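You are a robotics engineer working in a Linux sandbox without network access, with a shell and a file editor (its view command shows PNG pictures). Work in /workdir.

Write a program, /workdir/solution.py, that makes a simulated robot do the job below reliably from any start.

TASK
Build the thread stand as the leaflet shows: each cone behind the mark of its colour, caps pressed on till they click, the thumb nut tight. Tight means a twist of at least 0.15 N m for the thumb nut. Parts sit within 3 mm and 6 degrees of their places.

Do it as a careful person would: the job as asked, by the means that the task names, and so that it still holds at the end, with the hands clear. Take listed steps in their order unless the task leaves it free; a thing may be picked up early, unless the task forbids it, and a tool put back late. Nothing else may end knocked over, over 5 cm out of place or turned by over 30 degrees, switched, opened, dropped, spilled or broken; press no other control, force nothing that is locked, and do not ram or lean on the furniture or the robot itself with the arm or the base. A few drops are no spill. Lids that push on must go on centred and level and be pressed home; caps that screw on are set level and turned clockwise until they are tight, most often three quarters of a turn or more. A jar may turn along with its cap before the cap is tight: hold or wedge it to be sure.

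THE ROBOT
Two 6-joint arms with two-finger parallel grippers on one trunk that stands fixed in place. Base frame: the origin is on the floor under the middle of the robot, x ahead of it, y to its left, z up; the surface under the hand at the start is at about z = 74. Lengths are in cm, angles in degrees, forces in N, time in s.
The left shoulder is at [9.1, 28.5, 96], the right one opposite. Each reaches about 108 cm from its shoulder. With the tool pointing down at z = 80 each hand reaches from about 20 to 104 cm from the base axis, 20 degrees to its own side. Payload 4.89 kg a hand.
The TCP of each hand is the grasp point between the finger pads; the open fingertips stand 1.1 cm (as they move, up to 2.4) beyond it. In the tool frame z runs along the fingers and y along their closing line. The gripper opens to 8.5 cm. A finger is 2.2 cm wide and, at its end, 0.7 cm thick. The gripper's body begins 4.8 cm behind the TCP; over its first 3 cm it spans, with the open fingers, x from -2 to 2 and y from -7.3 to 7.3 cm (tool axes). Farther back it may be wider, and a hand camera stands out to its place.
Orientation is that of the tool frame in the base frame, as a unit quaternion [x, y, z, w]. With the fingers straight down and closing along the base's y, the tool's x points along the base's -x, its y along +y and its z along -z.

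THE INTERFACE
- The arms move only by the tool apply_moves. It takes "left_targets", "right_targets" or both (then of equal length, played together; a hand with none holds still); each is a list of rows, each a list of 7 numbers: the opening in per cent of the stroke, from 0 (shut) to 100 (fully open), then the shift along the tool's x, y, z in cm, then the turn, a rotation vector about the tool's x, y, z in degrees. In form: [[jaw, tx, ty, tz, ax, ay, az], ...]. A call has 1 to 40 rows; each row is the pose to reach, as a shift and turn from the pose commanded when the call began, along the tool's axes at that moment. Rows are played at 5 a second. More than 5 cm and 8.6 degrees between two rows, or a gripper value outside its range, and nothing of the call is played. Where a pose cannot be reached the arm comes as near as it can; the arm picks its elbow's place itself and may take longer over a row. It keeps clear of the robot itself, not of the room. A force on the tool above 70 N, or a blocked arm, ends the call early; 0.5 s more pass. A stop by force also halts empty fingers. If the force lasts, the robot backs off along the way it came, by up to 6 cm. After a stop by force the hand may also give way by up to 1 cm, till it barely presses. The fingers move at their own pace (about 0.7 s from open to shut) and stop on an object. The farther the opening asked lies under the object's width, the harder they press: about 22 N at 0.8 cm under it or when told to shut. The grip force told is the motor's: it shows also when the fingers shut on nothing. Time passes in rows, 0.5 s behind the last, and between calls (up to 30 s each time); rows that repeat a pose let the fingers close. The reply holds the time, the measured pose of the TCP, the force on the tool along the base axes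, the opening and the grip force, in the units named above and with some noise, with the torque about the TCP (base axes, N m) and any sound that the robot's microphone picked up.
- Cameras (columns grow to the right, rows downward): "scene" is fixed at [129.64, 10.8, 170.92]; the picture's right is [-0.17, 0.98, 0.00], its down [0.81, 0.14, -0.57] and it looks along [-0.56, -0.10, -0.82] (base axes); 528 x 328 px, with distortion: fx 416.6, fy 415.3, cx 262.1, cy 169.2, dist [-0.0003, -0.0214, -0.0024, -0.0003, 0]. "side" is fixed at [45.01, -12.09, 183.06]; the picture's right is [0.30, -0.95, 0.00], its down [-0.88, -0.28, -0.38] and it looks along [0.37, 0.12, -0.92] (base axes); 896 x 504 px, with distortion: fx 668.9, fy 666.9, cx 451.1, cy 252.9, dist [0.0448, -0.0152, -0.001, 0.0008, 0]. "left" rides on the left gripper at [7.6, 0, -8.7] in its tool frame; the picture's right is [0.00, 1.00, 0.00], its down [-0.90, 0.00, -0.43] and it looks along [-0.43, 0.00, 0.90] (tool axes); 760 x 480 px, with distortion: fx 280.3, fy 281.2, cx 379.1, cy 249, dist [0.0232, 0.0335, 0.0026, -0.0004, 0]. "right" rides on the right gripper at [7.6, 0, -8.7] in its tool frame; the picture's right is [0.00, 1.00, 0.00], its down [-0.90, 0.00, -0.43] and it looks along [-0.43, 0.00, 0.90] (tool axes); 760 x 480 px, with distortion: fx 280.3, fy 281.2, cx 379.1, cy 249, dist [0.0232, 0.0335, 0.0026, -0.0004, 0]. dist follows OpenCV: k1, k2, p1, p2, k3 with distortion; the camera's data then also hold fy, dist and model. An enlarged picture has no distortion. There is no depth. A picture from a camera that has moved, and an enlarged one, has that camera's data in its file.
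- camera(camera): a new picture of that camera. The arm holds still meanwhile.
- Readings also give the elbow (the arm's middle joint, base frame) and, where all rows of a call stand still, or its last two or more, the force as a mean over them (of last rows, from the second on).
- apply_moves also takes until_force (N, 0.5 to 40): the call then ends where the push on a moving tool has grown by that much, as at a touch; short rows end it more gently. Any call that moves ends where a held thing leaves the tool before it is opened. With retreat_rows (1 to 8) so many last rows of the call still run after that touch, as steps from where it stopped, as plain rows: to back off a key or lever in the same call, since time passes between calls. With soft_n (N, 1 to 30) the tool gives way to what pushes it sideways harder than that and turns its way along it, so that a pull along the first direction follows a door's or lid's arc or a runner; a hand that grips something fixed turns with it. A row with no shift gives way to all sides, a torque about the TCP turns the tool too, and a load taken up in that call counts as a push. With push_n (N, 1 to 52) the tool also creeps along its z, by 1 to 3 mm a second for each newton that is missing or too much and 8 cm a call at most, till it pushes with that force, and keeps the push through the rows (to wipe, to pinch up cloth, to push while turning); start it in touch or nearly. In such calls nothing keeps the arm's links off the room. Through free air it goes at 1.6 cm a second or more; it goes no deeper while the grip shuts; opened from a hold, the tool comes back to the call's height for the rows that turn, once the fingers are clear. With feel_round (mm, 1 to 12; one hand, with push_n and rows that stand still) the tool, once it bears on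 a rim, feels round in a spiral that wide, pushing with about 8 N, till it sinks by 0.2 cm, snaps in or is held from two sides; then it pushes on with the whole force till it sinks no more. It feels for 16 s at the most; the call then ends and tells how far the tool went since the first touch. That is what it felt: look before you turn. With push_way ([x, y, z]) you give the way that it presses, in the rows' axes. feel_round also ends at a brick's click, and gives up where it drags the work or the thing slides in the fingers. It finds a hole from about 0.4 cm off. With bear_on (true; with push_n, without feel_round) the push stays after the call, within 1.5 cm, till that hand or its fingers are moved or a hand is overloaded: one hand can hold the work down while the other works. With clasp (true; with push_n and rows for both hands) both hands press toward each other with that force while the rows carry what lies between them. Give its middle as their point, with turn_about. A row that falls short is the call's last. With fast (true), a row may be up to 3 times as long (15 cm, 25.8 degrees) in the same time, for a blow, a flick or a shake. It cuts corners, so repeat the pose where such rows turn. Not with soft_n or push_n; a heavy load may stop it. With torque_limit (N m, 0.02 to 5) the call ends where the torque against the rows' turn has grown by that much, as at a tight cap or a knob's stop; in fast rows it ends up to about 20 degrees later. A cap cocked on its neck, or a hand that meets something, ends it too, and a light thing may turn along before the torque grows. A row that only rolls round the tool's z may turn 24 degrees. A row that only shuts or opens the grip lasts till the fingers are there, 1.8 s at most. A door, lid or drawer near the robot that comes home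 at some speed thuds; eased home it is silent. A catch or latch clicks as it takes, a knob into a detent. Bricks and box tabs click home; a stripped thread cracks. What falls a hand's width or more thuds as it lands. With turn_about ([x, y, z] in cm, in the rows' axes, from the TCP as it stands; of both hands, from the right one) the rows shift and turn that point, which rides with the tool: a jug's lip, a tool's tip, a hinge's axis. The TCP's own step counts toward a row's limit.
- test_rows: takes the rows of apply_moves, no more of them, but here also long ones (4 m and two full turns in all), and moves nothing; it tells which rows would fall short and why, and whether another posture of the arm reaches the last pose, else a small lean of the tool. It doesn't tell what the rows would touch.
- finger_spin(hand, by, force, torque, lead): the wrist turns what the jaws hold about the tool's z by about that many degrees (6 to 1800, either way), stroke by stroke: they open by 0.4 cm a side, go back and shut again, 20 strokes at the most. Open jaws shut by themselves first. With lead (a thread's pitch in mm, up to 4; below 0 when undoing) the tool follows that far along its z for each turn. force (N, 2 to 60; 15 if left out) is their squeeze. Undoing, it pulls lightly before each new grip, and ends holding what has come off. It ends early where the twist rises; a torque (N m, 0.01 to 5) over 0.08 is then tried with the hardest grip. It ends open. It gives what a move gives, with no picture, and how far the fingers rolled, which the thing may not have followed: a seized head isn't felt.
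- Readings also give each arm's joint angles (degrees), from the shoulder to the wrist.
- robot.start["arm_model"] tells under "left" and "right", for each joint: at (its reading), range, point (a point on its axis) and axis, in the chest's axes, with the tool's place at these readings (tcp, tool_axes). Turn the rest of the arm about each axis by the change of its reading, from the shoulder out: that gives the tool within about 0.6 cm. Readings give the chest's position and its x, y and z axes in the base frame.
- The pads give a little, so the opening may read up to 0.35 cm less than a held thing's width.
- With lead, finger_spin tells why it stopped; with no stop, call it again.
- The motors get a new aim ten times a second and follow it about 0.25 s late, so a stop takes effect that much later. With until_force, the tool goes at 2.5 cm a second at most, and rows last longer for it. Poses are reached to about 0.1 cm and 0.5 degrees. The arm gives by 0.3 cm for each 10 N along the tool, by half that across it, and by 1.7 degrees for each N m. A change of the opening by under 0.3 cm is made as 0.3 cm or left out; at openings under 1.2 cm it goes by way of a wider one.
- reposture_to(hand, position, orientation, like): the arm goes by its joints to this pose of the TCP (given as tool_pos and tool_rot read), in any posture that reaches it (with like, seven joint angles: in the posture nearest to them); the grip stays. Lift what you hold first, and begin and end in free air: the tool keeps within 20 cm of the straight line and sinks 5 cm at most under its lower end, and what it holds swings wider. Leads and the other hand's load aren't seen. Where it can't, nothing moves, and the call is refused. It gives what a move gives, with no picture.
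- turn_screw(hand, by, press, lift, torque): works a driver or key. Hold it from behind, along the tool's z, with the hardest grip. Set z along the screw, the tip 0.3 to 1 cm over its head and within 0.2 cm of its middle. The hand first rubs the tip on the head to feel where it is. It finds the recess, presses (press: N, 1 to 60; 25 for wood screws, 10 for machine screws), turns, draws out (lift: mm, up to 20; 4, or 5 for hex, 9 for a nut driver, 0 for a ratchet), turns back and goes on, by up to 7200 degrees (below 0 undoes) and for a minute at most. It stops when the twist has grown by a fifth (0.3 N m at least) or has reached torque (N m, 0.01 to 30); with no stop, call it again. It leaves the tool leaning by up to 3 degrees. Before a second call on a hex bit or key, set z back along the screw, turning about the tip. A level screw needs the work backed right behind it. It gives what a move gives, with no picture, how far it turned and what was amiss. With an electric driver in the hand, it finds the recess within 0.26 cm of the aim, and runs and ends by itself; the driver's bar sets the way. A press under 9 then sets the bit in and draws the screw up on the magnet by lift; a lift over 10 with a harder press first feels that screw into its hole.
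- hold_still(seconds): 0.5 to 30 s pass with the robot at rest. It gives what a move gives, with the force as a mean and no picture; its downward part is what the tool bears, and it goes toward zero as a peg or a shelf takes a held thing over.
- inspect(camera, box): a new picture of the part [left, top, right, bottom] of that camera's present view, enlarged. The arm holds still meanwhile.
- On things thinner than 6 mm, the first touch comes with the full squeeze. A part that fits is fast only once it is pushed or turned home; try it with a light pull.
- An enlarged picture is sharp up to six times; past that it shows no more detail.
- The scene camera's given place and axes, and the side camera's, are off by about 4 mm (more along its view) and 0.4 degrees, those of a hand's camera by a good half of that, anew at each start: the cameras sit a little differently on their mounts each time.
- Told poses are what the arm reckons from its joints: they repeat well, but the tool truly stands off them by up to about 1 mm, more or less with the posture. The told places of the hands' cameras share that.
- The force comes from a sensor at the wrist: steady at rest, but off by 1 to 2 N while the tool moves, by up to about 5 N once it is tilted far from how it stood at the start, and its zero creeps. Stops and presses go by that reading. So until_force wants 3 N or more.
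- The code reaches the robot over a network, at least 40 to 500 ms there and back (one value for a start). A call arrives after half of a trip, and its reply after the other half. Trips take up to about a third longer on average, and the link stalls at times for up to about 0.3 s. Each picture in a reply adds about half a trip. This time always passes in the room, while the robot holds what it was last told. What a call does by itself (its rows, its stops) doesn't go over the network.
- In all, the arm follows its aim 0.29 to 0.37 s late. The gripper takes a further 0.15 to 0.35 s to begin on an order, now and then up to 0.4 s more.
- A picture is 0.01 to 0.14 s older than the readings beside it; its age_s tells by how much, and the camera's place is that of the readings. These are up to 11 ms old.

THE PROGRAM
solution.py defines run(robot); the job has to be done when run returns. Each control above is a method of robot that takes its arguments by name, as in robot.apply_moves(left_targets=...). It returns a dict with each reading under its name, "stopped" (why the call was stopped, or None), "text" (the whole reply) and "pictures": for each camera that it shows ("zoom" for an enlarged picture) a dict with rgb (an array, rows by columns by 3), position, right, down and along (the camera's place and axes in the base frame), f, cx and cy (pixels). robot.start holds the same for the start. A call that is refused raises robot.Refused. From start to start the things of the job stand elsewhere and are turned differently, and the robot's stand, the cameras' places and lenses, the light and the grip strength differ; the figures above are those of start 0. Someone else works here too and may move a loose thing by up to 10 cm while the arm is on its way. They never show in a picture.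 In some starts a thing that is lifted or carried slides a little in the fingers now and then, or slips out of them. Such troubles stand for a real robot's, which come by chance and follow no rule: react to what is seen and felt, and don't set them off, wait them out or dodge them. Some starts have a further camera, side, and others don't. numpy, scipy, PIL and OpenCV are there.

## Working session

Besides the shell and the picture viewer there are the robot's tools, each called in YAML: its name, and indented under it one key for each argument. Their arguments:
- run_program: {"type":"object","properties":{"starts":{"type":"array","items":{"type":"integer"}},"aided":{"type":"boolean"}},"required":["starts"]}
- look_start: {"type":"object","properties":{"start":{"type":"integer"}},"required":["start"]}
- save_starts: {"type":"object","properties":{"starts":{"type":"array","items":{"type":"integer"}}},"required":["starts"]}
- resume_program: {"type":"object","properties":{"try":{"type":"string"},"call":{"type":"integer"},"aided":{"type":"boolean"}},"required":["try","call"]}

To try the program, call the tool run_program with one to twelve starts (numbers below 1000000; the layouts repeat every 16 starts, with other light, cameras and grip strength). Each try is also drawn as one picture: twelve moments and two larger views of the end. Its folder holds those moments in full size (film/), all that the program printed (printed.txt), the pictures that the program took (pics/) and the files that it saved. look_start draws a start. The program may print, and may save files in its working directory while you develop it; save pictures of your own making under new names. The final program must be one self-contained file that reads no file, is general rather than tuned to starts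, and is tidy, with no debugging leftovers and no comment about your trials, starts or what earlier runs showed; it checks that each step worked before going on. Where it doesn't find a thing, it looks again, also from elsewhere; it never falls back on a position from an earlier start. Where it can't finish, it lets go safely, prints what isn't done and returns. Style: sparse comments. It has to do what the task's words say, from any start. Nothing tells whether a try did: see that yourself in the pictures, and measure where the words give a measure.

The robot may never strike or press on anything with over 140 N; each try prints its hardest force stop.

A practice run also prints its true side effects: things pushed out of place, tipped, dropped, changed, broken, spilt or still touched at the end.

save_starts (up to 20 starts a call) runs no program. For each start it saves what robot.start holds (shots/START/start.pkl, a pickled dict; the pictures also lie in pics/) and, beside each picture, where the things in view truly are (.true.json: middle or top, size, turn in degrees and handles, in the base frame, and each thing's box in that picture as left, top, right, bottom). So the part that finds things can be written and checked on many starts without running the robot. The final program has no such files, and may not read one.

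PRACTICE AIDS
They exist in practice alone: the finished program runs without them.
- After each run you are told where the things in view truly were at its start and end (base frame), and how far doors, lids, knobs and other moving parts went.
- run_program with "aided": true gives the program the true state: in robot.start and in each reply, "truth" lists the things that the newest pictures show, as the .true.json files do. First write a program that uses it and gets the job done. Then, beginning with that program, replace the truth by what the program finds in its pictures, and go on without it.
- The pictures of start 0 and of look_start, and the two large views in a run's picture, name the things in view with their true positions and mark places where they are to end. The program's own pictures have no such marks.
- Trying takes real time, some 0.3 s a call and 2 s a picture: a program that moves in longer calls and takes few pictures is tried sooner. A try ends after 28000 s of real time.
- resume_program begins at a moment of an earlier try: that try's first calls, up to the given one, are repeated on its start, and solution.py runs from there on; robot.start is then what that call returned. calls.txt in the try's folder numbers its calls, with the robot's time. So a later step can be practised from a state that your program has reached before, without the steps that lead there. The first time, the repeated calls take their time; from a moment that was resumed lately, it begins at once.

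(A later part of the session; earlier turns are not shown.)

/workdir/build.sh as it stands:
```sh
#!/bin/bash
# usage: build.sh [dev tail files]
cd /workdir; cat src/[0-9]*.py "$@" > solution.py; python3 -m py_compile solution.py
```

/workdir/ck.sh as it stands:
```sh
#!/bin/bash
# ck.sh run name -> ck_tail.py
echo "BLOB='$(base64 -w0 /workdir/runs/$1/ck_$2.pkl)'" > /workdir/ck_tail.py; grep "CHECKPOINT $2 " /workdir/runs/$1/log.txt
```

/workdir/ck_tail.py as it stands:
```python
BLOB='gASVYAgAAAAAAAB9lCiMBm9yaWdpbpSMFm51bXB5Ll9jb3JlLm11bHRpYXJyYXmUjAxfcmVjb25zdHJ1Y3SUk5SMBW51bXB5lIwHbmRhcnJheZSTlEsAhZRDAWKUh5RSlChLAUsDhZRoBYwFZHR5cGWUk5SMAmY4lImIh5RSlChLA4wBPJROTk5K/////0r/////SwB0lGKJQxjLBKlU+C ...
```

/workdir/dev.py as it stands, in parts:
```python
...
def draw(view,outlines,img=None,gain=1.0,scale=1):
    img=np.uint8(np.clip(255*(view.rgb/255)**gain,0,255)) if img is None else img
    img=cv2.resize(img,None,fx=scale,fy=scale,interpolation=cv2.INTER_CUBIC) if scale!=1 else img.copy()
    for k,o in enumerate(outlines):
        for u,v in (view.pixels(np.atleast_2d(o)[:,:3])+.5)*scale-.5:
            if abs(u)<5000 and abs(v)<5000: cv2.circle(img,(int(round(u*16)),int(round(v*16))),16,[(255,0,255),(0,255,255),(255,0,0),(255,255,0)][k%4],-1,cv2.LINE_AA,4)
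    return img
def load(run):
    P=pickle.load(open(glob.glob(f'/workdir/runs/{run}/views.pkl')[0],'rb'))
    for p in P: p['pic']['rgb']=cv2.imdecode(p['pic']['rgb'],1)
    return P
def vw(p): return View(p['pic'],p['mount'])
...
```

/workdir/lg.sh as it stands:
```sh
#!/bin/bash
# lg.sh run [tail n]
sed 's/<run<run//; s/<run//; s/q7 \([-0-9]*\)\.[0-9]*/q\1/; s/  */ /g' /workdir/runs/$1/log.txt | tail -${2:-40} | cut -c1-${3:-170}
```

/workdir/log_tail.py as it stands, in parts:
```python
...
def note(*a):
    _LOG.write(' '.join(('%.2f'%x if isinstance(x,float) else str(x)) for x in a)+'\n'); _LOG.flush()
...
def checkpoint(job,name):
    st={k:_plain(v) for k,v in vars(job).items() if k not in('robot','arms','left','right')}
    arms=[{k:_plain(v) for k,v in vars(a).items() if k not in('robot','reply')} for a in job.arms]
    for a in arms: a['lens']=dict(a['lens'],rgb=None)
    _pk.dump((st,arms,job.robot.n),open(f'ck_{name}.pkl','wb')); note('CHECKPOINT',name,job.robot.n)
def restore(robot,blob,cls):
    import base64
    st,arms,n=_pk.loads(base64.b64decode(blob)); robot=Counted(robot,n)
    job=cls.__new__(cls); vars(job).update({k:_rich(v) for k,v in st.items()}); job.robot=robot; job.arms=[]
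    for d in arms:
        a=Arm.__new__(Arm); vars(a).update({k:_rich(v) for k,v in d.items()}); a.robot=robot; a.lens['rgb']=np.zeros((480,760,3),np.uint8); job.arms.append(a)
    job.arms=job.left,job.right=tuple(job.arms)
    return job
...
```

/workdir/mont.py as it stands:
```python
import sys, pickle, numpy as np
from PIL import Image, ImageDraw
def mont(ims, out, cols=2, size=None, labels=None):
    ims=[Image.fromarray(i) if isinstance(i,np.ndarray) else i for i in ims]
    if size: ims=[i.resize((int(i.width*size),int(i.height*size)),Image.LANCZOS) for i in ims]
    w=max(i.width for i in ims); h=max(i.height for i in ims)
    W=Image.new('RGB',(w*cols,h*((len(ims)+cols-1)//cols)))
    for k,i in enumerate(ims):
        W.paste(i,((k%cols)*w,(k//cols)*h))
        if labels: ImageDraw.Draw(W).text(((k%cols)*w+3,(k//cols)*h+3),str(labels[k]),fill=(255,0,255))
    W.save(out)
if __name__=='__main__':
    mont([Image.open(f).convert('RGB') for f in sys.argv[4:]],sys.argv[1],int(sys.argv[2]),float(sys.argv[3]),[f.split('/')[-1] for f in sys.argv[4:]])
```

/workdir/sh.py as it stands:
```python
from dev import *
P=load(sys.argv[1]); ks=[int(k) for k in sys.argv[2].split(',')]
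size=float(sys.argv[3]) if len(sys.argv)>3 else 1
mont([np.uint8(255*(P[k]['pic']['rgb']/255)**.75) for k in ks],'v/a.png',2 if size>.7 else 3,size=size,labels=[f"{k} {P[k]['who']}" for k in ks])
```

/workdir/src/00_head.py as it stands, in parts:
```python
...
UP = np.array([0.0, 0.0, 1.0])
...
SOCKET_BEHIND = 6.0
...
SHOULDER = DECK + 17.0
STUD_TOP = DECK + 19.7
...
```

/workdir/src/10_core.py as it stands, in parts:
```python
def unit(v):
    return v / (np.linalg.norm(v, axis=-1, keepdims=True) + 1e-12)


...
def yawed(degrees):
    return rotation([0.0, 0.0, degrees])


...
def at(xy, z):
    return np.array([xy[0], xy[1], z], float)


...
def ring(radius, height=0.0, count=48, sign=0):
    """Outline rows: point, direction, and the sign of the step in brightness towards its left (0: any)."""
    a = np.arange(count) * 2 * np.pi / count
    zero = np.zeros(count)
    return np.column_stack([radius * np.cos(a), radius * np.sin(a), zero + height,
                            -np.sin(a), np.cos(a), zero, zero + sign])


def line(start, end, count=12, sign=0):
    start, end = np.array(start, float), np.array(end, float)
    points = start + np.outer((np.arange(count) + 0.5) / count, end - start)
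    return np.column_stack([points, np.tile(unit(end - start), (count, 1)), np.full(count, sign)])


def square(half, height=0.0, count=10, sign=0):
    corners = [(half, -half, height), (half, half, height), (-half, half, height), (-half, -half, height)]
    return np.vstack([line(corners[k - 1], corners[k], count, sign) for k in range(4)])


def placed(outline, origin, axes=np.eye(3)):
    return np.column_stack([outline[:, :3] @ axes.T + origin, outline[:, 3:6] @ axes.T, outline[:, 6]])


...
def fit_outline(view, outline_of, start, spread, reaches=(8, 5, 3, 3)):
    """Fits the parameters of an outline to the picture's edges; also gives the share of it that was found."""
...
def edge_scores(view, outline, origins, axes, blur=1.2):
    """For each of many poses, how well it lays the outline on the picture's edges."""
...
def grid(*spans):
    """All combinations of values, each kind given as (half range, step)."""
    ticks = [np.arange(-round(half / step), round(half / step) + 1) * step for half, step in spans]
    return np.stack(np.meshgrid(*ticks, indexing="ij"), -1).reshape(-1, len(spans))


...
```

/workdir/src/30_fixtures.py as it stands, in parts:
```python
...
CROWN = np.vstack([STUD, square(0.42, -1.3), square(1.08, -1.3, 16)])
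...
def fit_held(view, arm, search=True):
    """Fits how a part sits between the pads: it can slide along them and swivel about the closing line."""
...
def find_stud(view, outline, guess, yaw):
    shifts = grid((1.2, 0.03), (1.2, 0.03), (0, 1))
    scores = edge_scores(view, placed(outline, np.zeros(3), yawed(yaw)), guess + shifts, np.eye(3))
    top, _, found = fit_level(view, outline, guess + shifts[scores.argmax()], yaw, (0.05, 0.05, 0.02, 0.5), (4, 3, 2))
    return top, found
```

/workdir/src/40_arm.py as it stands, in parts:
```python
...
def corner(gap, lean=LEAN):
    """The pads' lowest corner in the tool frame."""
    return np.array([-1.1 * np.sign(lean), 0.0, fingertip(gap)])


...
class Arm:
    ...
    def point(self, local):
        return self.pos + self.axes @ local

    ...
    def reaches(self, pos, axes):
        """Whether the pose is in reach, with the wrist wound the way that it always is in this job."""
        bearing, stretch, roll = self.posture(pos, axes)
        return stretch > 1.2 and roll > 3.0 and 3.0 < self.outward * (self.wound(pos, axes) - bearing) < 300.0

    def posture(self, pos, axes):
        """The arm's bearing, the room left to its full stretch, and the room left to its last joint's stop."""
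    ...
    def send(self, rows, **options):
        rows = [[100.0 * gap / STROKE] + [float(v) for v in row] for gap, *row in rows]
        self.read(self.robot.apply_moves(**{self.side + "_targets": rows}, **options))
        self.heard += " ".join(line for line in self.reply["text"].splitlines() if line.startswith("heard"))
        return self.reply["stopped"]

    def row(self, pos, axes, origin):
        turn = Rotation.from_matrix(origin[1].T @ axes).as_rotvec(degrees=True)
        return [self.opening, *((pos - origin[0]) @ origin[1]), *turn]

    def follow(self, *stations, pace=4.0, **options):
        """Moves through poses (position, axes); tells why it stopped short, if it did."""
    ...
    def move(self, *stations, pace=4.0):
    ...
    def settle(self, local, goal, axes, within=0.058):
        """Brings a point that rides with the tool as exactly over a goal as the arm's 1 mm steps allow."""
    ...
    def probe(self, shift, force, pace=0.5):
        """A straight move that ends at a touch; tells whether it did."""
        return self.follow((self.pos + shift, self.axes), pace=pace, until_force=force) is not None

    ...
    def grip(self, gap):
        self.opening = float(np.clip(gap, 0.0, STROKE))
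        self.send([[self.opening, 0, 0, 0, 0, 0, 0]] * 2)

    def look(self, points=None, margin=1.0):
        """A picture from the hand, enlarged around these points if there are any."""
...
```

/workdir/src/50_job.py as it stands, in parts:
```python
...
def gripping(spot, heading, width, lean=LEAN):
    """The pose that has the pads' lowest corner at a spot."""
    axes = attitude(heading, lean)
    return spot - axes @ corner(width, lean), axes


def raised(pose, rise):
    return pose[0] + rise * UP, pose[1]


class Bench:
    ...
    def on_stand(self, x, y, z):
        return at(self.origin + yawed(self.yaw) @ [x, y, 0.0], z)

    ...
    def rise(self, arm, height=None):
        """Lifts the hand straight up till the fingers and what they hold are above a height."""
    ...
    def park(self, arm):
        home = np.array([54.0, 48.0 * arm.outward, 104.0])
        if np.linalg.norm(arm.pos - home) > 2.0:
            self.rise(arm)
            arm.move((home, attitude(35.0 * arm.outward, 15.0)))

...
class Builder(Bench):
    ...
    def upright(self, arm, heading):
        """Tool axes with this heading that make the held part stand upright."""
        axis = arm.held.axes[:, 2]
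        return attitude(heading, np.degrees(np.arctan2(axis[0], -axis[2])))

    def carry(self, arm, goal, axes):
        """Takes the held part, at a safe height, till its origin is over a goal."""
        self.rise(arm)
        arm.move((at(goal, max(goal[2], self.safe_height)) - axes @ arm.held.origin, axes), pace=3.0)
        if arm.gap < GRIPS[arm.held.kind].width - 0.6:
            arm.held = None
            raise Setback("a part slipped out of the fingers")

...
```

resume_program:
  try: "011_start0"
  call: 27

```text
start 0: the program ran to its end; ended at 157 s after 40 calls; force stops 0; side effects: cone nut is still touched; picture: runs/012_start0/film.png
truly, at the start (base frame, cm): thread stand base middle [90.4, -6.1, 79.1], turned -91.0 degrees; cone cup middle [71.2, 19.0, 75.1], turned -82.0 degrees; cone holder middle [70.2, 26.8, 75.9], turned -82.0 degrees; yellow overlocker cone middle [89.3, -32.5, 77.9], turned -93.0 degrees; cone cup middle [79.7, 28.0, 75.1], turned -82.0 degrees; cone holder middle [80.7, 20.2, 75.9], turned -82.0 degrees; red overlocker cone middle [90.2, 21.5, 77.9], turned -82.0 degrees; cone cup middle [70.1, -31.4, 75.1], turned -93.0 degrees; cone holder middle [79.7, -32.0, 75.9], turned -93.0 degrees; green overlocker cone middle [88.3, -48.3, 77.9], turned -93.0 degrees; cone cup middle [79.2, -39.8, 75.1], turned -93.0 degrees; cone holder middle [69.6, -39.3, 75.9], turned -93.0 degrees; blue overlocker cone middle [88.2, 37.1, 77.9], turned -82.0 degrees; square mast middle [66.0, -7.1, 75.0], turned 44.0 degrees; thread guide middle [71.7, -6.8, 75.1], turned 95.0 degrees; cone cap middle [78.6, 35.9, 75.4], turned -82.0 degrees
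truly, at the end (base frame, cm): thread stand base middle [90.4, -6.1, 79.1], turned -91.0 degrees; cone cup middle [71.2, 19.0, 75.1], turned -82.0 degrees; cone holder middle [70.2, 26.8, 75.9], turned -82.0 degrees; yellow overlocker cone middle [89.3, -32.5, 77.9], turned -93.0 degrees; cone cup middle [79.7, 28.0, 75.1], turned -82.0 degrees; cone holder middle [80.7, 20.2, 75.9], turned -82.0 degrees; red overlocker cone middle [90.2, 21.5, 77.9], turned -82.0 degrees; cone cup middle [70.1, -31.4, 75.1], turned -93.0 degrees; cone holder middle [79.7, -32.0, 75.9], turned -93.0 degrees; green overlocker cone middle [88.3, -48.3, 77.9], turned -93.0 degrees; cone cup middle [79.2, -39.8, 75.1], turned -93.0 degrees; cone holder middle [69.6, -39.3, 75.9], turned -93.0 degrees; blue overlocker cone middle [88.2, 37.1, 77.9], turned -82.0 degrees; square mast middle [94.5, -6.2, 85.3], turned -1.0 degrees; thread guide middle [91.1, -6.1, 93.0], turned -91.0 degrees; cone cap middle [78.6, 35.9, 75.4], turned -82.0 degrees
```

```bash
cd /workdir && ./lg.sh 012_start0 48 170 | grep -v "move<\(rise\|park\|overl\)" ; python3 sh.py 012_start0 2,3,7,8 0.8
```

```text
 PIC 0 right overlook
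locate guide [68.41 -7.14 74.41] 185.31 0.8210842
 . 83.20 r move<take<fit_guide [65.73 -6.69 98.59] [-158.6 30.3] g 3.65 F [-1.1 -0.1 -1. ] T 0.02 q-1
 . 85.20 r move<take<fit_guide [68.79 -7.14 89.41] [-174.8 32. ] g 3.65 F [-0.2 0.8 -0.5] T 0.03 q9
 . 89.70 r probe<take<fit_guide [68.75 -7.1 81.29] [-174.7 31.8] g 3.65 F [-0.1 1.2 0. ] T 0.07 q9
 PIC 1 right take
take [68.43 -7.08 74.38] 185.39 0.40
 . 91.60 r move<settle<take [68.75 -7.01 79.29] [-174.7 32. ] g 3.65 F [ 0.2 0.7 -1.1] T 0.04 q9
 . 93.70 r probe<take<fit_guide [68.74 -6.98 77.17] [-174.7 32. ] g 3.65 F [-0.3 0.8 -0.8] T 0.05 q9
 . 95.50 r grip<take<fit_guide [68.74 -6.98 77.18] [-174.7 32. ] g 2.20 F [-0.5 1. -0.9] T 0.05 q9
gap 2.20
 . 97.40 r move<fit_guide [68.8 -6.99 80.24] [-174.7 32. ] g 2.20 F [ 0.2 0.8 -2.6] T 0.02 q9
 . 104.70 r move<fit_guide [70.34 -6.04 99.54] [-8.4 32.1] g 2.20 F [-0.1 -1.2 -0.5] T 0.10 q-151
 . 106.00 r move<fit_guide [ 70.43 -6.04 100.03] [-0.7 32.2] g 2.20 F [-0.2 -0.3 -0.1] T 0.02 q-159
 . 108.70 r move<carry<fit_guide [91.6 -6.2 99.94] [-0.7 32.2] g 2.20 F [-0.1 0.3 0.3] T -0.01 q-165
 PIC 2 right fit_guide
held guide [0.1 0.05 0. 0. 0. 0. ] [ 0.09 0.05 0.07 -0. -0.42 -0.17] 0.68
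stud [94.7 -6.27 95.2 ] 0.76
 . 111.20 r move<settle<fit_guide [94.44 -6.2 98.41] [-0.7 32. ] g 2.20 F [ 0. -0.5 -0.8] T 0.05 q-165
 . 114.30 r probe<fit_guide [94.45 -6.15 95.28] [-0.7 32.2] g 2.20 F [-0.4 -0.1 1.3] T 0.02 q-165 TOUCH
guide on [-0.02 0.07 0.06]
 . 116.10 r grip<release<fit_guide [94.45 -6.15 95.27] [-0.7 32.2] g 3.65 F [-0.2 -0. 0.7] T 0.01 q-165
 PIC 3 right fit_guide
CHECKPOINT guide 50
 PIC 4 right overlook
 PIC 5 left overlook
17 [('nut', None, array([69.17, 34.5 , 74.29]))]
 PIC 6 left overlook
 . 132.80 l move<pick<fetch [ 68.59 34.27 100. ] [20.3 39.9] g 4.24 F [-1. 0.1 1.1] T -0.08 q-164
 . 141.70 l probe<pick<fetch [68.5 34.21 80.52] [20.3 39.9] g 4.24 F [-0.8 0.4 1.6] T -0.08 q-164
 . 143.20 l probe<pick<fetch [68.5 34.2 79.49] [20.3 39.9] g 4.24 F [-0.7 0.1 1.9] T -0.06 q-164
 PIC 7 left pick
 . 144.90 l move<settle<pick [68.5 34.21 79.16] [20.3 39.9] g 4.24 F [-0.5 0.7 1.3] T -0.08 q-164
 . 146.70 l probe<pick<fetch [68.59 34.33 77.16] [20.3 39.9] g 4.24 F [-0.5 0.2 1.3] T -0.04 q-164
 . 149.00 l grip<pick<fetch [68.59 34.34 77.17] [20.3 39.9] g 2.72 F [-0.6 0.4 1.2] T -0.05 q-164
 . 156.80 l move<carry [ 91.24 -5.91 100.07] [-8.2 39.9] g 2.72 F [-1.2 0.9 -0.6] T -0.15 q-167
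 PIC 8 left run
CHECKPOINT nut 67
```

View /workdir/v/a.png

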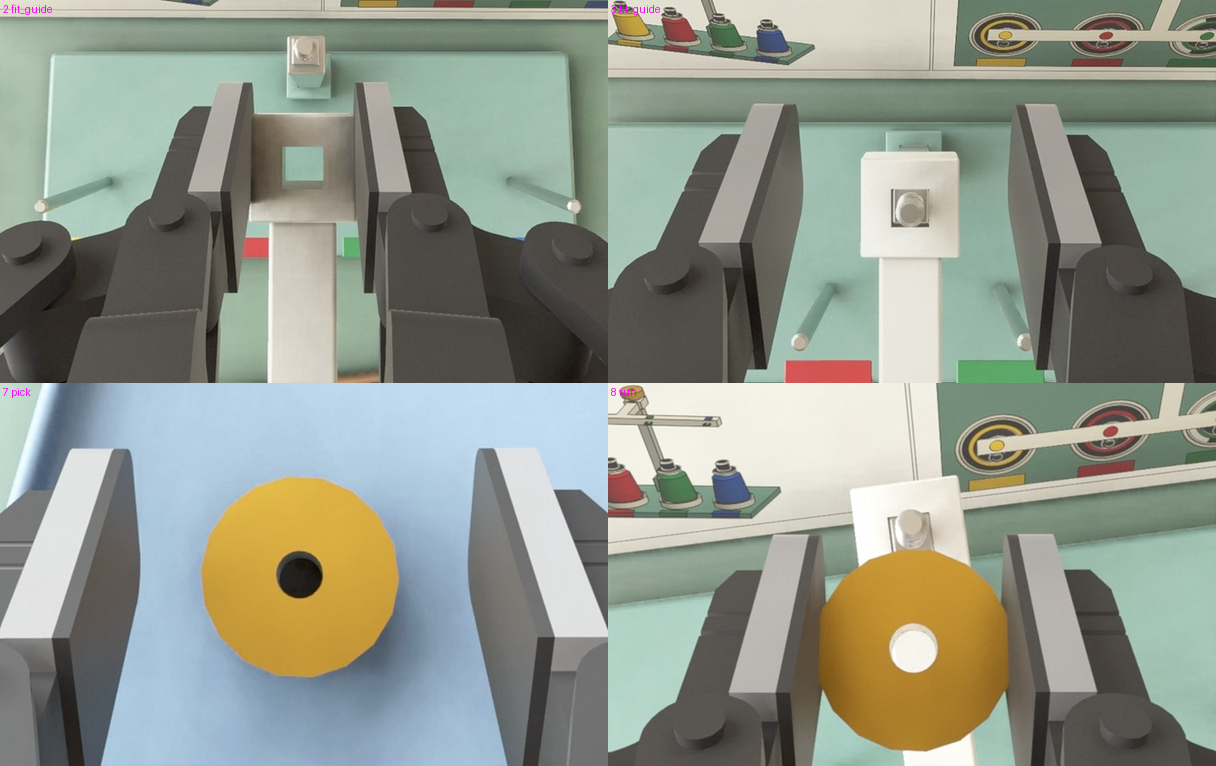

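```bash
cd /workdir && ./ck.sh 012_start0 nut; cat > x7.py <<'EOF'
def span(arm,spot,lean,gap=2.8):
    hs=[h for h in np.arange(-120,121,1.0) if arm.reaches(*gripping(spot,h,gap,lean))]
    runs=np.split(np.array(hs),np.where(np.diff(hs)>1.5)[0]+1)
    runs=[r for r in runs if len(r) and arm.outward*(r[0]-arm.posture(*gripping(spot,r[0],gap,lean))[0])>0]
    r=max(runs,key=len) if runs else [0]
    return r[-1],r[0]
@guarded
def run(robot):
    job=restore(robot,BLOB,Finisher); arm=job.left
    top=job.on_stand(SOCKET_BEHIND-.3,0,STUD_TOP)
    for a in job.arms:
        for lean in (40,50,60,70): note(a.side,lean,span(a,top,lean))
    h0,h1=span(arm,top+UP,40)
    job.carry(arm, top-3.4*yawed(h0)[:,0], job.upright(arm,h0))
    v=arm.look([top+1.0*yawed(h0)[:,0],arm.point(arm.held.origin)],1.6)
    arm.held,f=fit_held(v,arm); top,f=find_stud(v,CROWN,top,job.yaw); note('stud',top,f)
    arm.settle(arm.held.origin,top+.6*UP,job.upright(arm,h0))
    t=arm.probe(-2.2*UP,4.0,.25); note('touch',t,arm.point(arm.held.origin)-top)
    arm.look([top],2.0)
    checkpoint(job,'set')
    c=arm.point(arm.held.origin); ax=job.upright(arm,h1)
    arm.follow((c-ax@arm.held.origin,ax),torque_limit=.3)
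    arm.look([top],2.0)
    arm.held=None; arm.grip(4.2)
    arm.look([top],2.0)
    job.rise(arm); job.park(arm); job.top=top
    checkpoint(job,'loose')
    arm=job.right; lean=55; spot=at(top,SHOULDER+1.4+.35); h0,h1=span(arm,spot,lean); note(h0,h1)
    arm.opening=4.2
    arm.move(raised(gripping(spot,h0,2.8,lean),4)); arm.probe(-4*UP,4.0)
    for k in range(8):
        arm.look([top],2.0)
        arm.grip(1.8)
        arm.follow(*[gripping(spot,h,2.8,lean) for h in np.linspace(h0,h1,10)[1:]],torque_limit=.3)
        note(arm.reply['right_wrist_torque'])
        if arm.reply['stopped']: note(arm.reply['text'][-400:]); break
        arm.grip(4.0)
        arm.move(*[gripping(spot,h,2.8,lean) for h in np.linspace(h1,h0,10)[1:]])
    arm.look([top],2.0)
    checkpoint(job,'turned')
EOF
./build.sh log_tail.py ck_tail.py x7.py
```

```text
CHECKPOINT nut 67
```

resume_program:
  try: "012_start0"
  call: 67

```text
start 0: the program ran to its end; ended at 209 s after 27 calls; force stops 0; side effects: cone nut is still touched; picture: runs/013_start0/film.png
truly, at the start (base frame, cm): thread stand base middle [90.4, -6.1, 79.1], turned -91.0 degrees; cone cup middle [71.2, 19.0, 75.1], turned -82.0 degrees; cone holder middle [70.2, 26.8, 75.9], turned -82.0 degrees; yellow overlocker cone middle [89.3, -32.5, 77.9], turned -93.0 degrees; cone cup middle [79.7, 28.0, 75.1], turned -82.0 degrees; cone holder middle [80.7, 20.2, 75.9], turned -82.0 degrees; red overlocker cone middle [90.2, 21.5, 77.9], turned -82.0 degrees; cone cup middle [70.1, -31.4, 75.1], turned -93.0 degrees; cone holder middle [79.7, -32.0, 75.9], turned -93.0 degrees; green overlocker cone middle [88.3, -48.3, 77.9], turned -93.0 degrees; cone cup middle [79.2, -39.8, 75.1],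 turned -93.0 degrees; cone holder middle [69.6, -39.3, 75.9], turned -93.0 degrees; blue overlocker cone middle [88.2, 37.1, 77.9], turned -82.0 degrees; square mast middle [66.0, -7.1, 75.0], turned 44.0 degrees; thread guide middle [71.7, -6.8, 75.1], turned 95.0 degrees; cone cap middle [78.6, 35.9, 75.4], turned -82.0 degrees
truly, at the end (base frame, cm): thread stand base middle [90.4, -6.1, 79.1], turned -91.0 degrees; cone cup middle [71.2, 19.0, 75.1], turned -82.0 degrees; cone holder middle [70.2, 26.8, 75.9], turned -82.0 degrees; yellow overlocker cone middle [89.3, -32.5, 77.9], turned -93.0 degrees; cone cup middle [79.7, 28.0, 75.1], turned -82.0 degrees; cone holder middle [80.7, 20.2, 75.9], turned -82.0 degrees; red overlocker cone middle [90.2, 21.5, 77.9], turned -82.0 degrees; cone cup middle [70.1, -31.4, 75.1], turned -93.0 degrees; cone holder middle [79.7, -32.0, 75.9], turned -93.0 degrees; green overlocker cone middle [88.3, -48.3, 77.9], turned -93.0 degrees; cone cup middle [79.2, -39.8, 75.1], turned -93.0 degrees; cone holder middle [69.6, -39.3, 75.9], turned -93.0 degrees; blue overlocker cone middle [88.2, 37.1, 77.9], turned -82.0 degrees; square mast middle [94.6, -6.3, 85.3], turned 0.0 degrees; thread guide middle [91.3, -6.4, 93.0], turned -90.0 degrees; cone cap middle [78.6, 35.9, 75.4], turned -82.0 degrees
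```

```bash
cd /workdir && ./lg.sh 013_start0 80 190
```

```text
left 40 (np.float64(8.0), np.float64(-12.0))
left 50 (np.float64(18.0), np.float64(-11.0))
left 60 (np.float64(21.0), np.float64(-8.0))
left 70 (np.float64(20.0), np.float64(-3.0))
right 40 (np.float64(5.0), np.float64(-40.0))
right 50 (np.float64(4.0), np.float64(-45.0))
right 60 (np.float64(1.0), np.float64(-47.0))
right 70 (np.float64(-3.0), np.float64(-47.0))
 . 158.90 l move<carry [90.49 -6.71 99.98] [ 7. 40.3] g 2.72 F [-0.1 0.5 0.2] T -0.10 q-152
 PIC 0 left run
held nut [0. 0.05 0.2 0. 4. 0. ] [ 0.01 0.04 0.27 -0. 4.16 0. ] 0.53
stud [94.31 -6.32 95.2 ] 0.60
 . 161.40 l move<settle [93.82 -6.35 98.26] [ 7.1 35.6] g 2.72 F [-1.3 -0.2 0.5] T -0.04 q-152
 . 163.60 l probe [93.84 -6.34 97.28] [ 7.2 35.7] g 2.68 F [-0.7 0.4 1.5] T -0.07 q-152 TOUCH
touch True [ 0.02 0.01 -0.46]
 PIC 1 left run
CHECKPOINT set 72
 . 165.70 l run<<module> [93.85 -6.15 97.29] [-12.2 35.9] g 2.68 F [-0.2 0.6 -0.7] T -0.05 q-171
 PIC 2 left run
 . 167.90 l grip [93.85 -6.16 97.29] [-12.2 35.9] g 4.24 F [-0.7 0. -0.7] T -0.06 q-171
 PIC 3 left run
 . 169.80 l move<rise [93.87 -6.17 99.61] [-12. 35.5] g 4.20 F [-0.4 0.7 -0.8] T -0.13 q-171
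 . 174.30 l move<park [ 54.07 48. 103.96] [34.8 14.9] g 4.20 F [ 0.1 -0.2 1.2] T 0.00 q-167
CHECKPOINT loose 78
3.00 -47.00
 . 178.40 r move [ 92.96 -6.29 100.47] [ 3.2 54.9] g 4.16 F [-0.9 -1.4 1.4] T 0.14 q-171
 . 181.20 r probe [92.99 -6.31 96.53] [ 3.2 54.9] g 4.16 F [-0.2 -0.5 1.9] T 0.06 q-171
 PIC 4 right run
 . 183.50 r grip [92.98 -6.31 96.56] [ 3.2 54.9] g 2.75 F [-0.1 -0.5 1.9] T 0.10 q-171
 . 187.20 r run<<module> [93.43 -5.37 96.51] [-46.9 55.1] g 2.75 F [-0.9 -1.2 2.7] T 0.28 q-118
[0.2, -0.1, 0.28]
 . 188.80 r grip [93.42 -5.36 96.46] [-47. 54.7] g 4.01 F [-0.7 -1.3 0.5] T 0.20 q-117
 . 191.70 r move [92.99 -6.36 96.51] [ 2.6 55.6] g 4.01 F [-0.4 -0.1 1.6] T 0.00 q-171
 PIC 5 right run
 . 193.70 r grip [93. -6.37 96.5 ] [ 3.1 55.5] g 2.75 F [-0.4 0. 1.7] T 0.01 q-172
 . 198.20 r run<<module> [93.46 -5.36 96.52] [-47.1 54.9] g 2.75 F [-0.3 -1.2 -1. ] T 0.18 q-117
[0.05, -0.06, 0.18]
 . 199.90 r grip [93.47 -5.36 96.51] [-47.1 54.9] g 4.01 F [-0.6 -1.1 -1. ] T 0.19 q-117
 . 202.70 r move [92.93 -6.44 96.56] [ 2.7 55. ] g 4.01 F [ 0. -0.1 1.9] T 0.00 q-171
 PIC 6 right run
 . 204.80 r grip [92.92 -6.41 96.55] [ 3.1 55. ] g 2.72 F [0.5 0.1 2.4] T -0.04 q-172
 . 208.60 r run<<module> [93.21 -5.64 96.52] [-32.6 54.9] g 2.68 F [-0.4 -1.5 1.7] T 0.19 q-138 stopped in row 7 (right hand): the torque grew by the amount asked; the commanded pose is now 
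[0.14, -0.01, 0.19]
force: 18.2
right_joint angles: [24.6, 63.5, 0.0, 42.3, 143.5, 133.3, -138.1]
right_elbow: [40.3, -25.51, 115.02]
right joints allow a turn about the tool's z of: [310.0, -30.0]
chest position: [0.0, 0.02, 96.0]
chest axes: [[1.0, 0.0001, 0.0], [-0.0001, 1.0, -0.0001], [0.0, 0.0001, 1.0]]
stopped in row 7 (right hand): the torque grew by the amount asked; the commanded pose is now the measured one
 PIC 7 right run
CHECKPOINT turned 94
```

```bash
cd /workdir && python3 sh.py 013_start0 0,1,3,4,5,6,7 0.6
```

```text
(no output)
```

View /workdir/v/a.png

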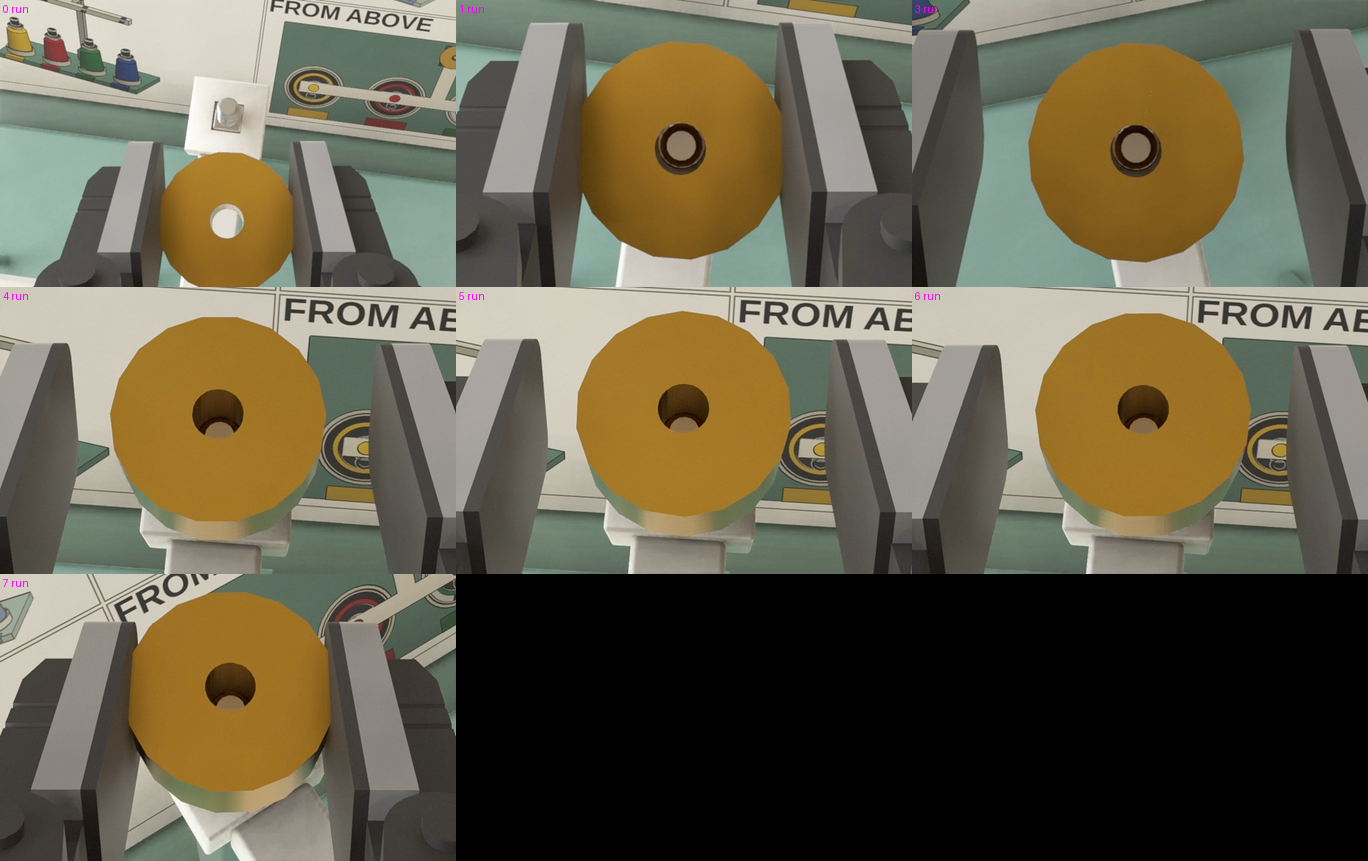

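```bash
cd /workdir && cat > t24.py <<'EOF'
from dev import *
P=load(sys.argv[1]); ims=[]
for k in map(int,sys.argv[2].split(',')):
    v=vw(P[k])
    def out(x): return np.vstack([placed(np.vstack([ring(1.385,0,64),ring(.33,0,48)]),x[:3])])
    g=grid((.6,.03),(.6,.03),(0,1)); c=np.array([94.4,-6.3,96.0])
    s=edge_scores(v,out(np.zeros(3)),c+g,np.eye(3),2.0)
    x,f=fit_outline(v,out,c+g[s.argmax()],[.2,.2,.4],(10,6,4,3))
    # stud top along the axis
    zs=np.arange(0.0,1.3,.01); R=ring(.22,0,32); R=R[R[:,0]>.05]
    sc=edge_scores(v,R,x-zs[:,None]*UP,np.eye(3),1.0)
    print(k,x,f,'stud depth',zs[sc.argmax()])
    ims.append(draw(v,[out(x),placed(R,x-zs[sc.argmax()]*UP)],gain=.7))
mont(ims,'v/a.png',3,size=.6)
EOF
python3 t24.py 013_start0 1,3,4,5,6,7
```

```text
1 [94.31  -6.293 96.063] 0.7589285714285714 stud depth 1.29
3 [94.319 -6.294 96.052] 0.7232142857142857 stud depth 1.28
4 [94.264 -6.251 96.181] 0.7767857142857143 stud depth 0.9400000000000001
5 [94.318 -6.375 96.189] 0.8214285714285714 stud depth 0.93
6 [94.331 -6.426 96.166] 0.75 stud depth 0.92
7 [94.371 -6.481 96.175] 0.6875 stud depth 0.93
```

```bash
cd /workdir && ./ck.sh 013_start0 turned; cat > x8.py <<'EOF'
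def span(arm,spot,lean,gap=2.8):
    hs=[h for h in np.arange(60,300,1.0) if arm.reaches(*gripping(spot,h,gap,lean))]
    return hs[-1],hs[0]
@guarded
def run(robot):
    job=restore(robot,BLOB,Finisher); arm=job.right
    top=np.array([94.35,-6.35,STUD_TOP])
    arm.grip(4.2); job.rise(arm,STUD_TOP+5)
    lean=-42; spot=at(top,SHOULDER+1.4+.35); h0,h1=span(arm,spot+3*UP,lean); note(h0,h1)
    arm.move((arm.pos+[-15,0,0],arm.axes))
    p=gripping(spot,h0,2.8,lean)
    arm.move((p[0]+[-15,0,6],p[1]),raised(p,5)); arm.probe(-5*UP,4.0)
    hs=np.linspace(h0,h1,int((h0-h1)/8.2)+2)
    for k in range(12):
        if k%3==0: arm.look([top],2.0)
        o=(arm.pos,arm.axes)
        arm.opening=1.8; rows=[arm.row(*gripping(spot,h,2.8,lean),o) for h in [h0,*hs,h1]]
        rows.insert(0,[4.0]+rows[0][1:])
        if arm.send(rows,torque_limit=.5): note(arm.reply['right_wrist_torque']); break
        o=(arm.pos,arm.axes)
        arm.opening=4.0; rows=[[4.0,0,0,0,0,0,0]]+[arm.row(*gripping(spot,h,2.8,lean),o) for h in [*hs[::-1],h0]]
        arm.send(rows)
    arm.look([top],2.0)
    checkpoint(job,'turned')
EOF
./build.sh log_tail.py ck_tail.py x8.py
```

```text
CHECKPOINT turned 94
```

resume_program:
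  try: "013_start0"
  call: 94

```text
start 0: the program ran to its end; ended at 354 s after 34 calls; force stops 0; side effects: none; picture: runs/014_start0/film.png
truly, at the start (base frame, cm): thread stand base middle [90.4, -6.1, 79.1], turned -91.0 degrees; cone cup middle [71.2, 19.0, 75.1], turned -82.0 degrees; cone holder middle [70.2, 26.8, 75.9], turned -82.0 degrees; yellow overlocker cone middle [89.3, -32.5, 77.9], turned -93.0 degrees; cone cup middle [79.7, 28.0, 75.1], turned -82.0 degrees; cone holder middle [80.7, 20.2, 75.9], turned -82.0 degrees; red overlocker cone middle [90.2, 21.5, 77.9], turned -82.0 degrees; cone cup middle [70.1, -31.4, 75.1], turned -93.0 degrees; cone holder middle [79.7, -32.0, 75.9], turned -93.0 degrees; green overlocker cone middle [88.3, -48.3, 77.9], turned -93.0 degrees; cone cup middle [79.2, -39.8, 75.1], turned -93.0 degrees; cone holder middle [69.6, -39.3, 75.9], turned -93.0 degrees; blue overlocker cone middle [88.2, 37.1, 77.9], turned -82.0 degrees; square mast middle [66.0, -7.1, 75.0], turned 44.0 degrees; thread guide middle [71.7, -6.8, 75.1], turned 95.0 degrees; cone cap middle [78.6, 35.9, 75.4], turned -82.0 degrees
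truly, at the end (base frame, cm): thread stand base middle [90.4, -6.1, 79.1], turned -91.0 degrees; cone cup middle [71.2, 19.0, 75.1], turned -82.0 degrees; cone holder middle [70.2, 26.8, 75.9], turned -82.0 degrees; yellow overlocker cone middle [89.3, -32.5, 77.9], turned -93.0 degrees; cone cup middle [79.7, 28.0, 75.1], turned -82.0 degrees; cone holder middle [80.7, 20.2, 75.9], turned -82.0 degrees; red overlocker cone middle [90.2, 21.5, 77.9], turned -82.0 degrees; cone cup middle [70.1, -31.4, 75.1], turned -93.0 degrees; cone holder middle [79.7, -32.0, 75.9], turned -93.0 degrees; green overlocker cone middle [88.3, -48.3, 77.9], turned -93.0 degrees; cone cup middle [79.2, -39.8, 75.1], turned -93.0 degrees; cone holder middle [69.6, -39.3, 75.9], turned -93.0 degrees; blue overlocker cone middle [88.2, 37.1, 77.9], turned -82.0 degrees; square mast middle [94.5, -6.3, 85.3], turned -1.0 degrees; thread guide middle [91.2, -6.3, 93.0], turned -91.0 degrees; cone cap middle [78.6, 35.9, 75.4], turned -82.0 degrees
```

```bash
cd /workdir; ./lg.sh 014_start0 80 150; python3 sh.py 014_start0 0,1,2,-1 0.6
```

```text
 . 210.60 r grip [93.21 -5.63 96.55] [-32.6 54.9] g 4.20 F [-0.5 -1.2 0. ] T 0.17 q-138
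 . 212.30 r move<rise [ 93.21 -5.64 102.41] [-32.6 54.9] g 4.20 F [-0.5 -0.8 -1.2] T 0.12 q-138
264.00 140.00
 . 214.20 r move [ 78.25 -5.59 102.35] [-32.5 54.9] g 4.20 F [-0.2 -1.5 -0.2] T 0.20 q-132
 . 219.00 r move [ 94.23 -7.2 101.73] [-96.1 -42. ] g 4.20 F [-0.2 1. 2.5] T -0.09 q-77
 . 222.30 r probe [94.2 -7.19 96.71] [-96.2 -42.1] g 4.20 F [0.1 0.8 2.5] T -0.04 q-77
 PIC 0 right run
 . 228.00 r run<<module> [93.81 -5.84 96.73] [140. -42.1] g 2.75 F [ 0.7 -0.6 -1.1] T 0.14 q55
 . 233.20 r run<<module> [94.25 -7.14 96.82] [-95.9 -41.7] g 4.05 F [0.1 1.8 2.3] T -0.08 q-77
 . 238.50 r run<<module> [93.79 -5.81 96.71] [140. -42.1] g 2.75 F [ 0.4 -0.9 -0.8] T 0.18 q55
 . 243.60 r run<<module> [94.23 -7.07 96.72] [-96.4 -42. ] g 4.08 F [0.2 1.1 2.1] T -0.05 q-76
 . 248.80 r run<<module> [93.8 -5.92 96.8 ] [140.3 -41.7] g 2.68 F [-0.2 0.1 -0.5] T 0.06 q55
 . 253.90 r run<<module> [94.26 -7.17 96.66] [-95.9 -41.9] g 4.01 F [0.9 1.3 1.8] T -0.01 q-77
 PIC 1 right run
 . 259.80 r run<<module> [93.75 -5.76 96.75] [140. -42.3] g 2.79 F [ 0. -0.6 -0.2] T 0.20 q55
 . 264.80 r run<<module> [94.26 -7.15 96.77] [-95.8 -42.1] g 4.01 F [0.2 1.3 1.7] T -0.05 q-77
 . 271.30 r run<<module> [93.8 -5.83 96.73] [139.7 -42.2] g 2.68 F [-0.4 -0.2 -0.9] T 0.14 q56
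 . 276.40 r run<<module> [94.22 -7.18 96.69] [-96.1 -42. ] g 4.01 F [0.8 1.4 2.1] T 0.01 q-77
 . 281.80 r run<<module> [93.81 -5.81 96.81] [140.4 -42.1] g 2.75 F [-0.1 -0.9 0.1] T 0.20 q55
 . 286.90 r run<<module> [94.23 -7.1 96.68] [-96.4 -41.8] g 4.01 F [0.1 1. 2.5] T -0.08 q-76
 PIC 2 right run
 . 292.60 r run<<module> [93.78 -5.93 96.75] [140.2 -42. ] g 2.72 F [ 0.1 -0.3 -0.1] T 0.15 q55
 . 297.60 r run<<module> [94.25 -7.07 96.77] [-96.2 -42.1] g 4.05 F [-0.3 1.3 1.2] T -0.10 q-76
 . 303.10 r run<<module> [93.73 -5.86 96.81] [140.3 -42. ] g 2.75 F [ 0.3 -1.4 1.2] T 0.20 q55
 . 308.20 r run<<module> [94.3 -7.08 96.7 ] [-96.3 -41.7] g 4.05 F [0.2 0.9 1.6] T -0.07 q-76
 . 313.40 r run<<module> [93.76 -5.9 96.73] [140. -41.9] g 2.79 F [ 0.7 -0.6 -0.9] T 0.10 q55
 . 318.50 r run<<module> [94.29 -7.08 96.71] [-95.7 -42. ] g 4.01 F [0.7 1. 1.3] T 0.00 q-77
 PIC 3 right run
 . 325.00 r run<<module> [93.8 -5.9 96.75] [139.9 -42. ] g 2.68 F [-0.2 -0.1 -1.6] T 0.18 q55
 . 330.20 r run<<module> [94.24 -7.12 96.74] [-95.8 -41.7] g 4.01 F [0.1 2.6 1.6] T -0.09 q-77
 . 335.50 r run<<module> [93.85 -5.85 96.73] [139.8 -41.5] g 2.79 F [-1. -0.4 -1. ] T 0.15 q55
 . 340.60 r run<<module> [94.15 -7.09 96.74] [-96.2 -41.5] g 4.01 F [-0.1 0.9 1.2] T -0.08 q-77
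 . 346.90 r run<<module> [93.83 -5.89 96.75] [140.6 -41.8] g 2.72 F [-0.1 -1.4 -0.6] T 0.19 q55
 . 353.00 r run<<module> [94.21 -7.07 96.77] [-96.5 -41.7] g 4.05 F [-0.1 1.6 2. ] T -0.09 q-76
 PIC 4 right run
CHECKPOINT turned 128
```

View /workdir/v/a.png

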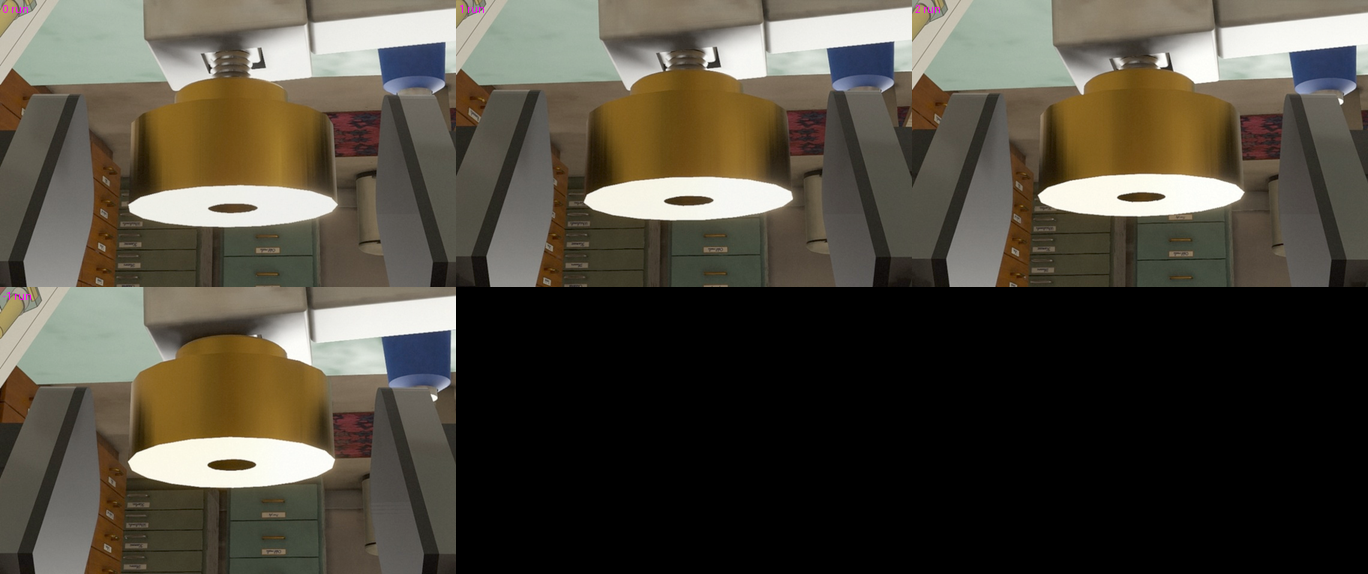

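```bash
cd /workdir && cat > t25.py <<'EOF'
from dev import *
P=load('014_start0'); ims=[]
for k in range(5):
    p=P[k]; v=vw(p)
    e=unit(at(v.eye-[94.4,-6.3,0],0)); side=np.cross(UP,e)
    def half(r,h,n=40):
        R=ring(r,h,n); return R[R[:,:3]@e>.15*r]
    def out(x): return placed(np.vstack([ring(1.385,0,64),ring(.33,0,24),half(1.385,-x[3]),half(x[5],-x[4],30),line(side*1.39,side*1.39-UP*.9,12),line(-side*1.39,-side*1.39-UP*.9,12)]),x[:3])
    g=grid((.3,.05),(.3,.05),(.8,.03)); c=np.array([94.4,-6.3,96.0])
    s=edge_scores(v,out(np.array([0,0,0,1.1,1.4,.8]))[:88],c+g,np.eye(3),2.0)
    x,f=fit_outline(v,out,np.r_[c+g[s.argmax()],1.1,1.45,.8],[.2,.2,.2,.2,.2,.1],(14,10,6,4,3))
    print(k,x,f)
    hub=placed(square(1.1,0),at(x,SHOULDER+1.4),yawed(-1))
    ims.append(draw(v,[out(x),hub],gain=.7))
mont([ims[0],ims[4]],'v/a.png',2,size=.9)
EOF
python3 t25.py; ./ck.sh 014_start0 turned; cat > x9.py <<'EOF'
@guarded
def run(robot):
    job=restore(robot,BLOB,Finisher); arm=job.right
    top=np.array([94.35,-6.35,STUD_TOP])
    lean=-42; spot=at(top,SHOULDER+1.4+.35); h0,h1=264,140
    hs=np.linspace(h0,h1,int((h0-h1)/8.2)+2)
    for k in range(12):
        o=(arm.pos,arm.axes)
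        arm.opening=1.8; rows=[arm.row(*gripping(spot,h,2.8,lean),o) for h in [h0,*hs,h1]]
        rows.insert(0,[4.0]+rows[0][1:])
        if arm.send(rows,torque_limit=.45): note(arm.reply['right_wrist_torque']); break
        o=(arm.pos,arm.axes)
        arm.opening=4.0; rows=[[4.0,0,0,0,0,0,0]]+[arm.row(*gripping(spot,h,2.8,lean),o) for h in [*hs[::-1],h0]]
        arm.send(rows)
        checkpoint(job,'pre%d'%k)
    arm.look([top],2.0)
    checkpoint(job,'stopped')
    arm.grip(4.0); arm.grip(4.0); note(arm.reply['text'])
    arm.move(gripping(spot,h0-20,2.8,lean)); arm.grip(4.0)
    arm.grip(0.0)
    for k in range(14):
        t=-2.0*UP@arm.axes
        arm.send([[0,0,0,0,*t]]*4,turn_about=list(corner(2.8,lean)))
        if k%4==3: arm.look([top],2.0)
    arm.grip(4.0)
    arm.look([top],2.0)
EOF
./build.sh log_tail.py ck_tail.py x9.py
```

```text
0 [94.232 -6.57  96.149  1.105  1.569  0.781] 0.5174825174825175
1 [94.282 -6.378 95.995  1.118  1.592  0.783] 0.5944055944055944
2 [94.291 -6.28  95.921  1.104  1.578  0.807] 0.5734265734265734
3 [94.373 -6.542 95.829  1.102  1.584  0.754] 0.5244755244755245
4 [94.281 -6.546 95.724  1.097  1.579  0.775] 0.5524475524475524
CHECKPOINT turned 128
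```

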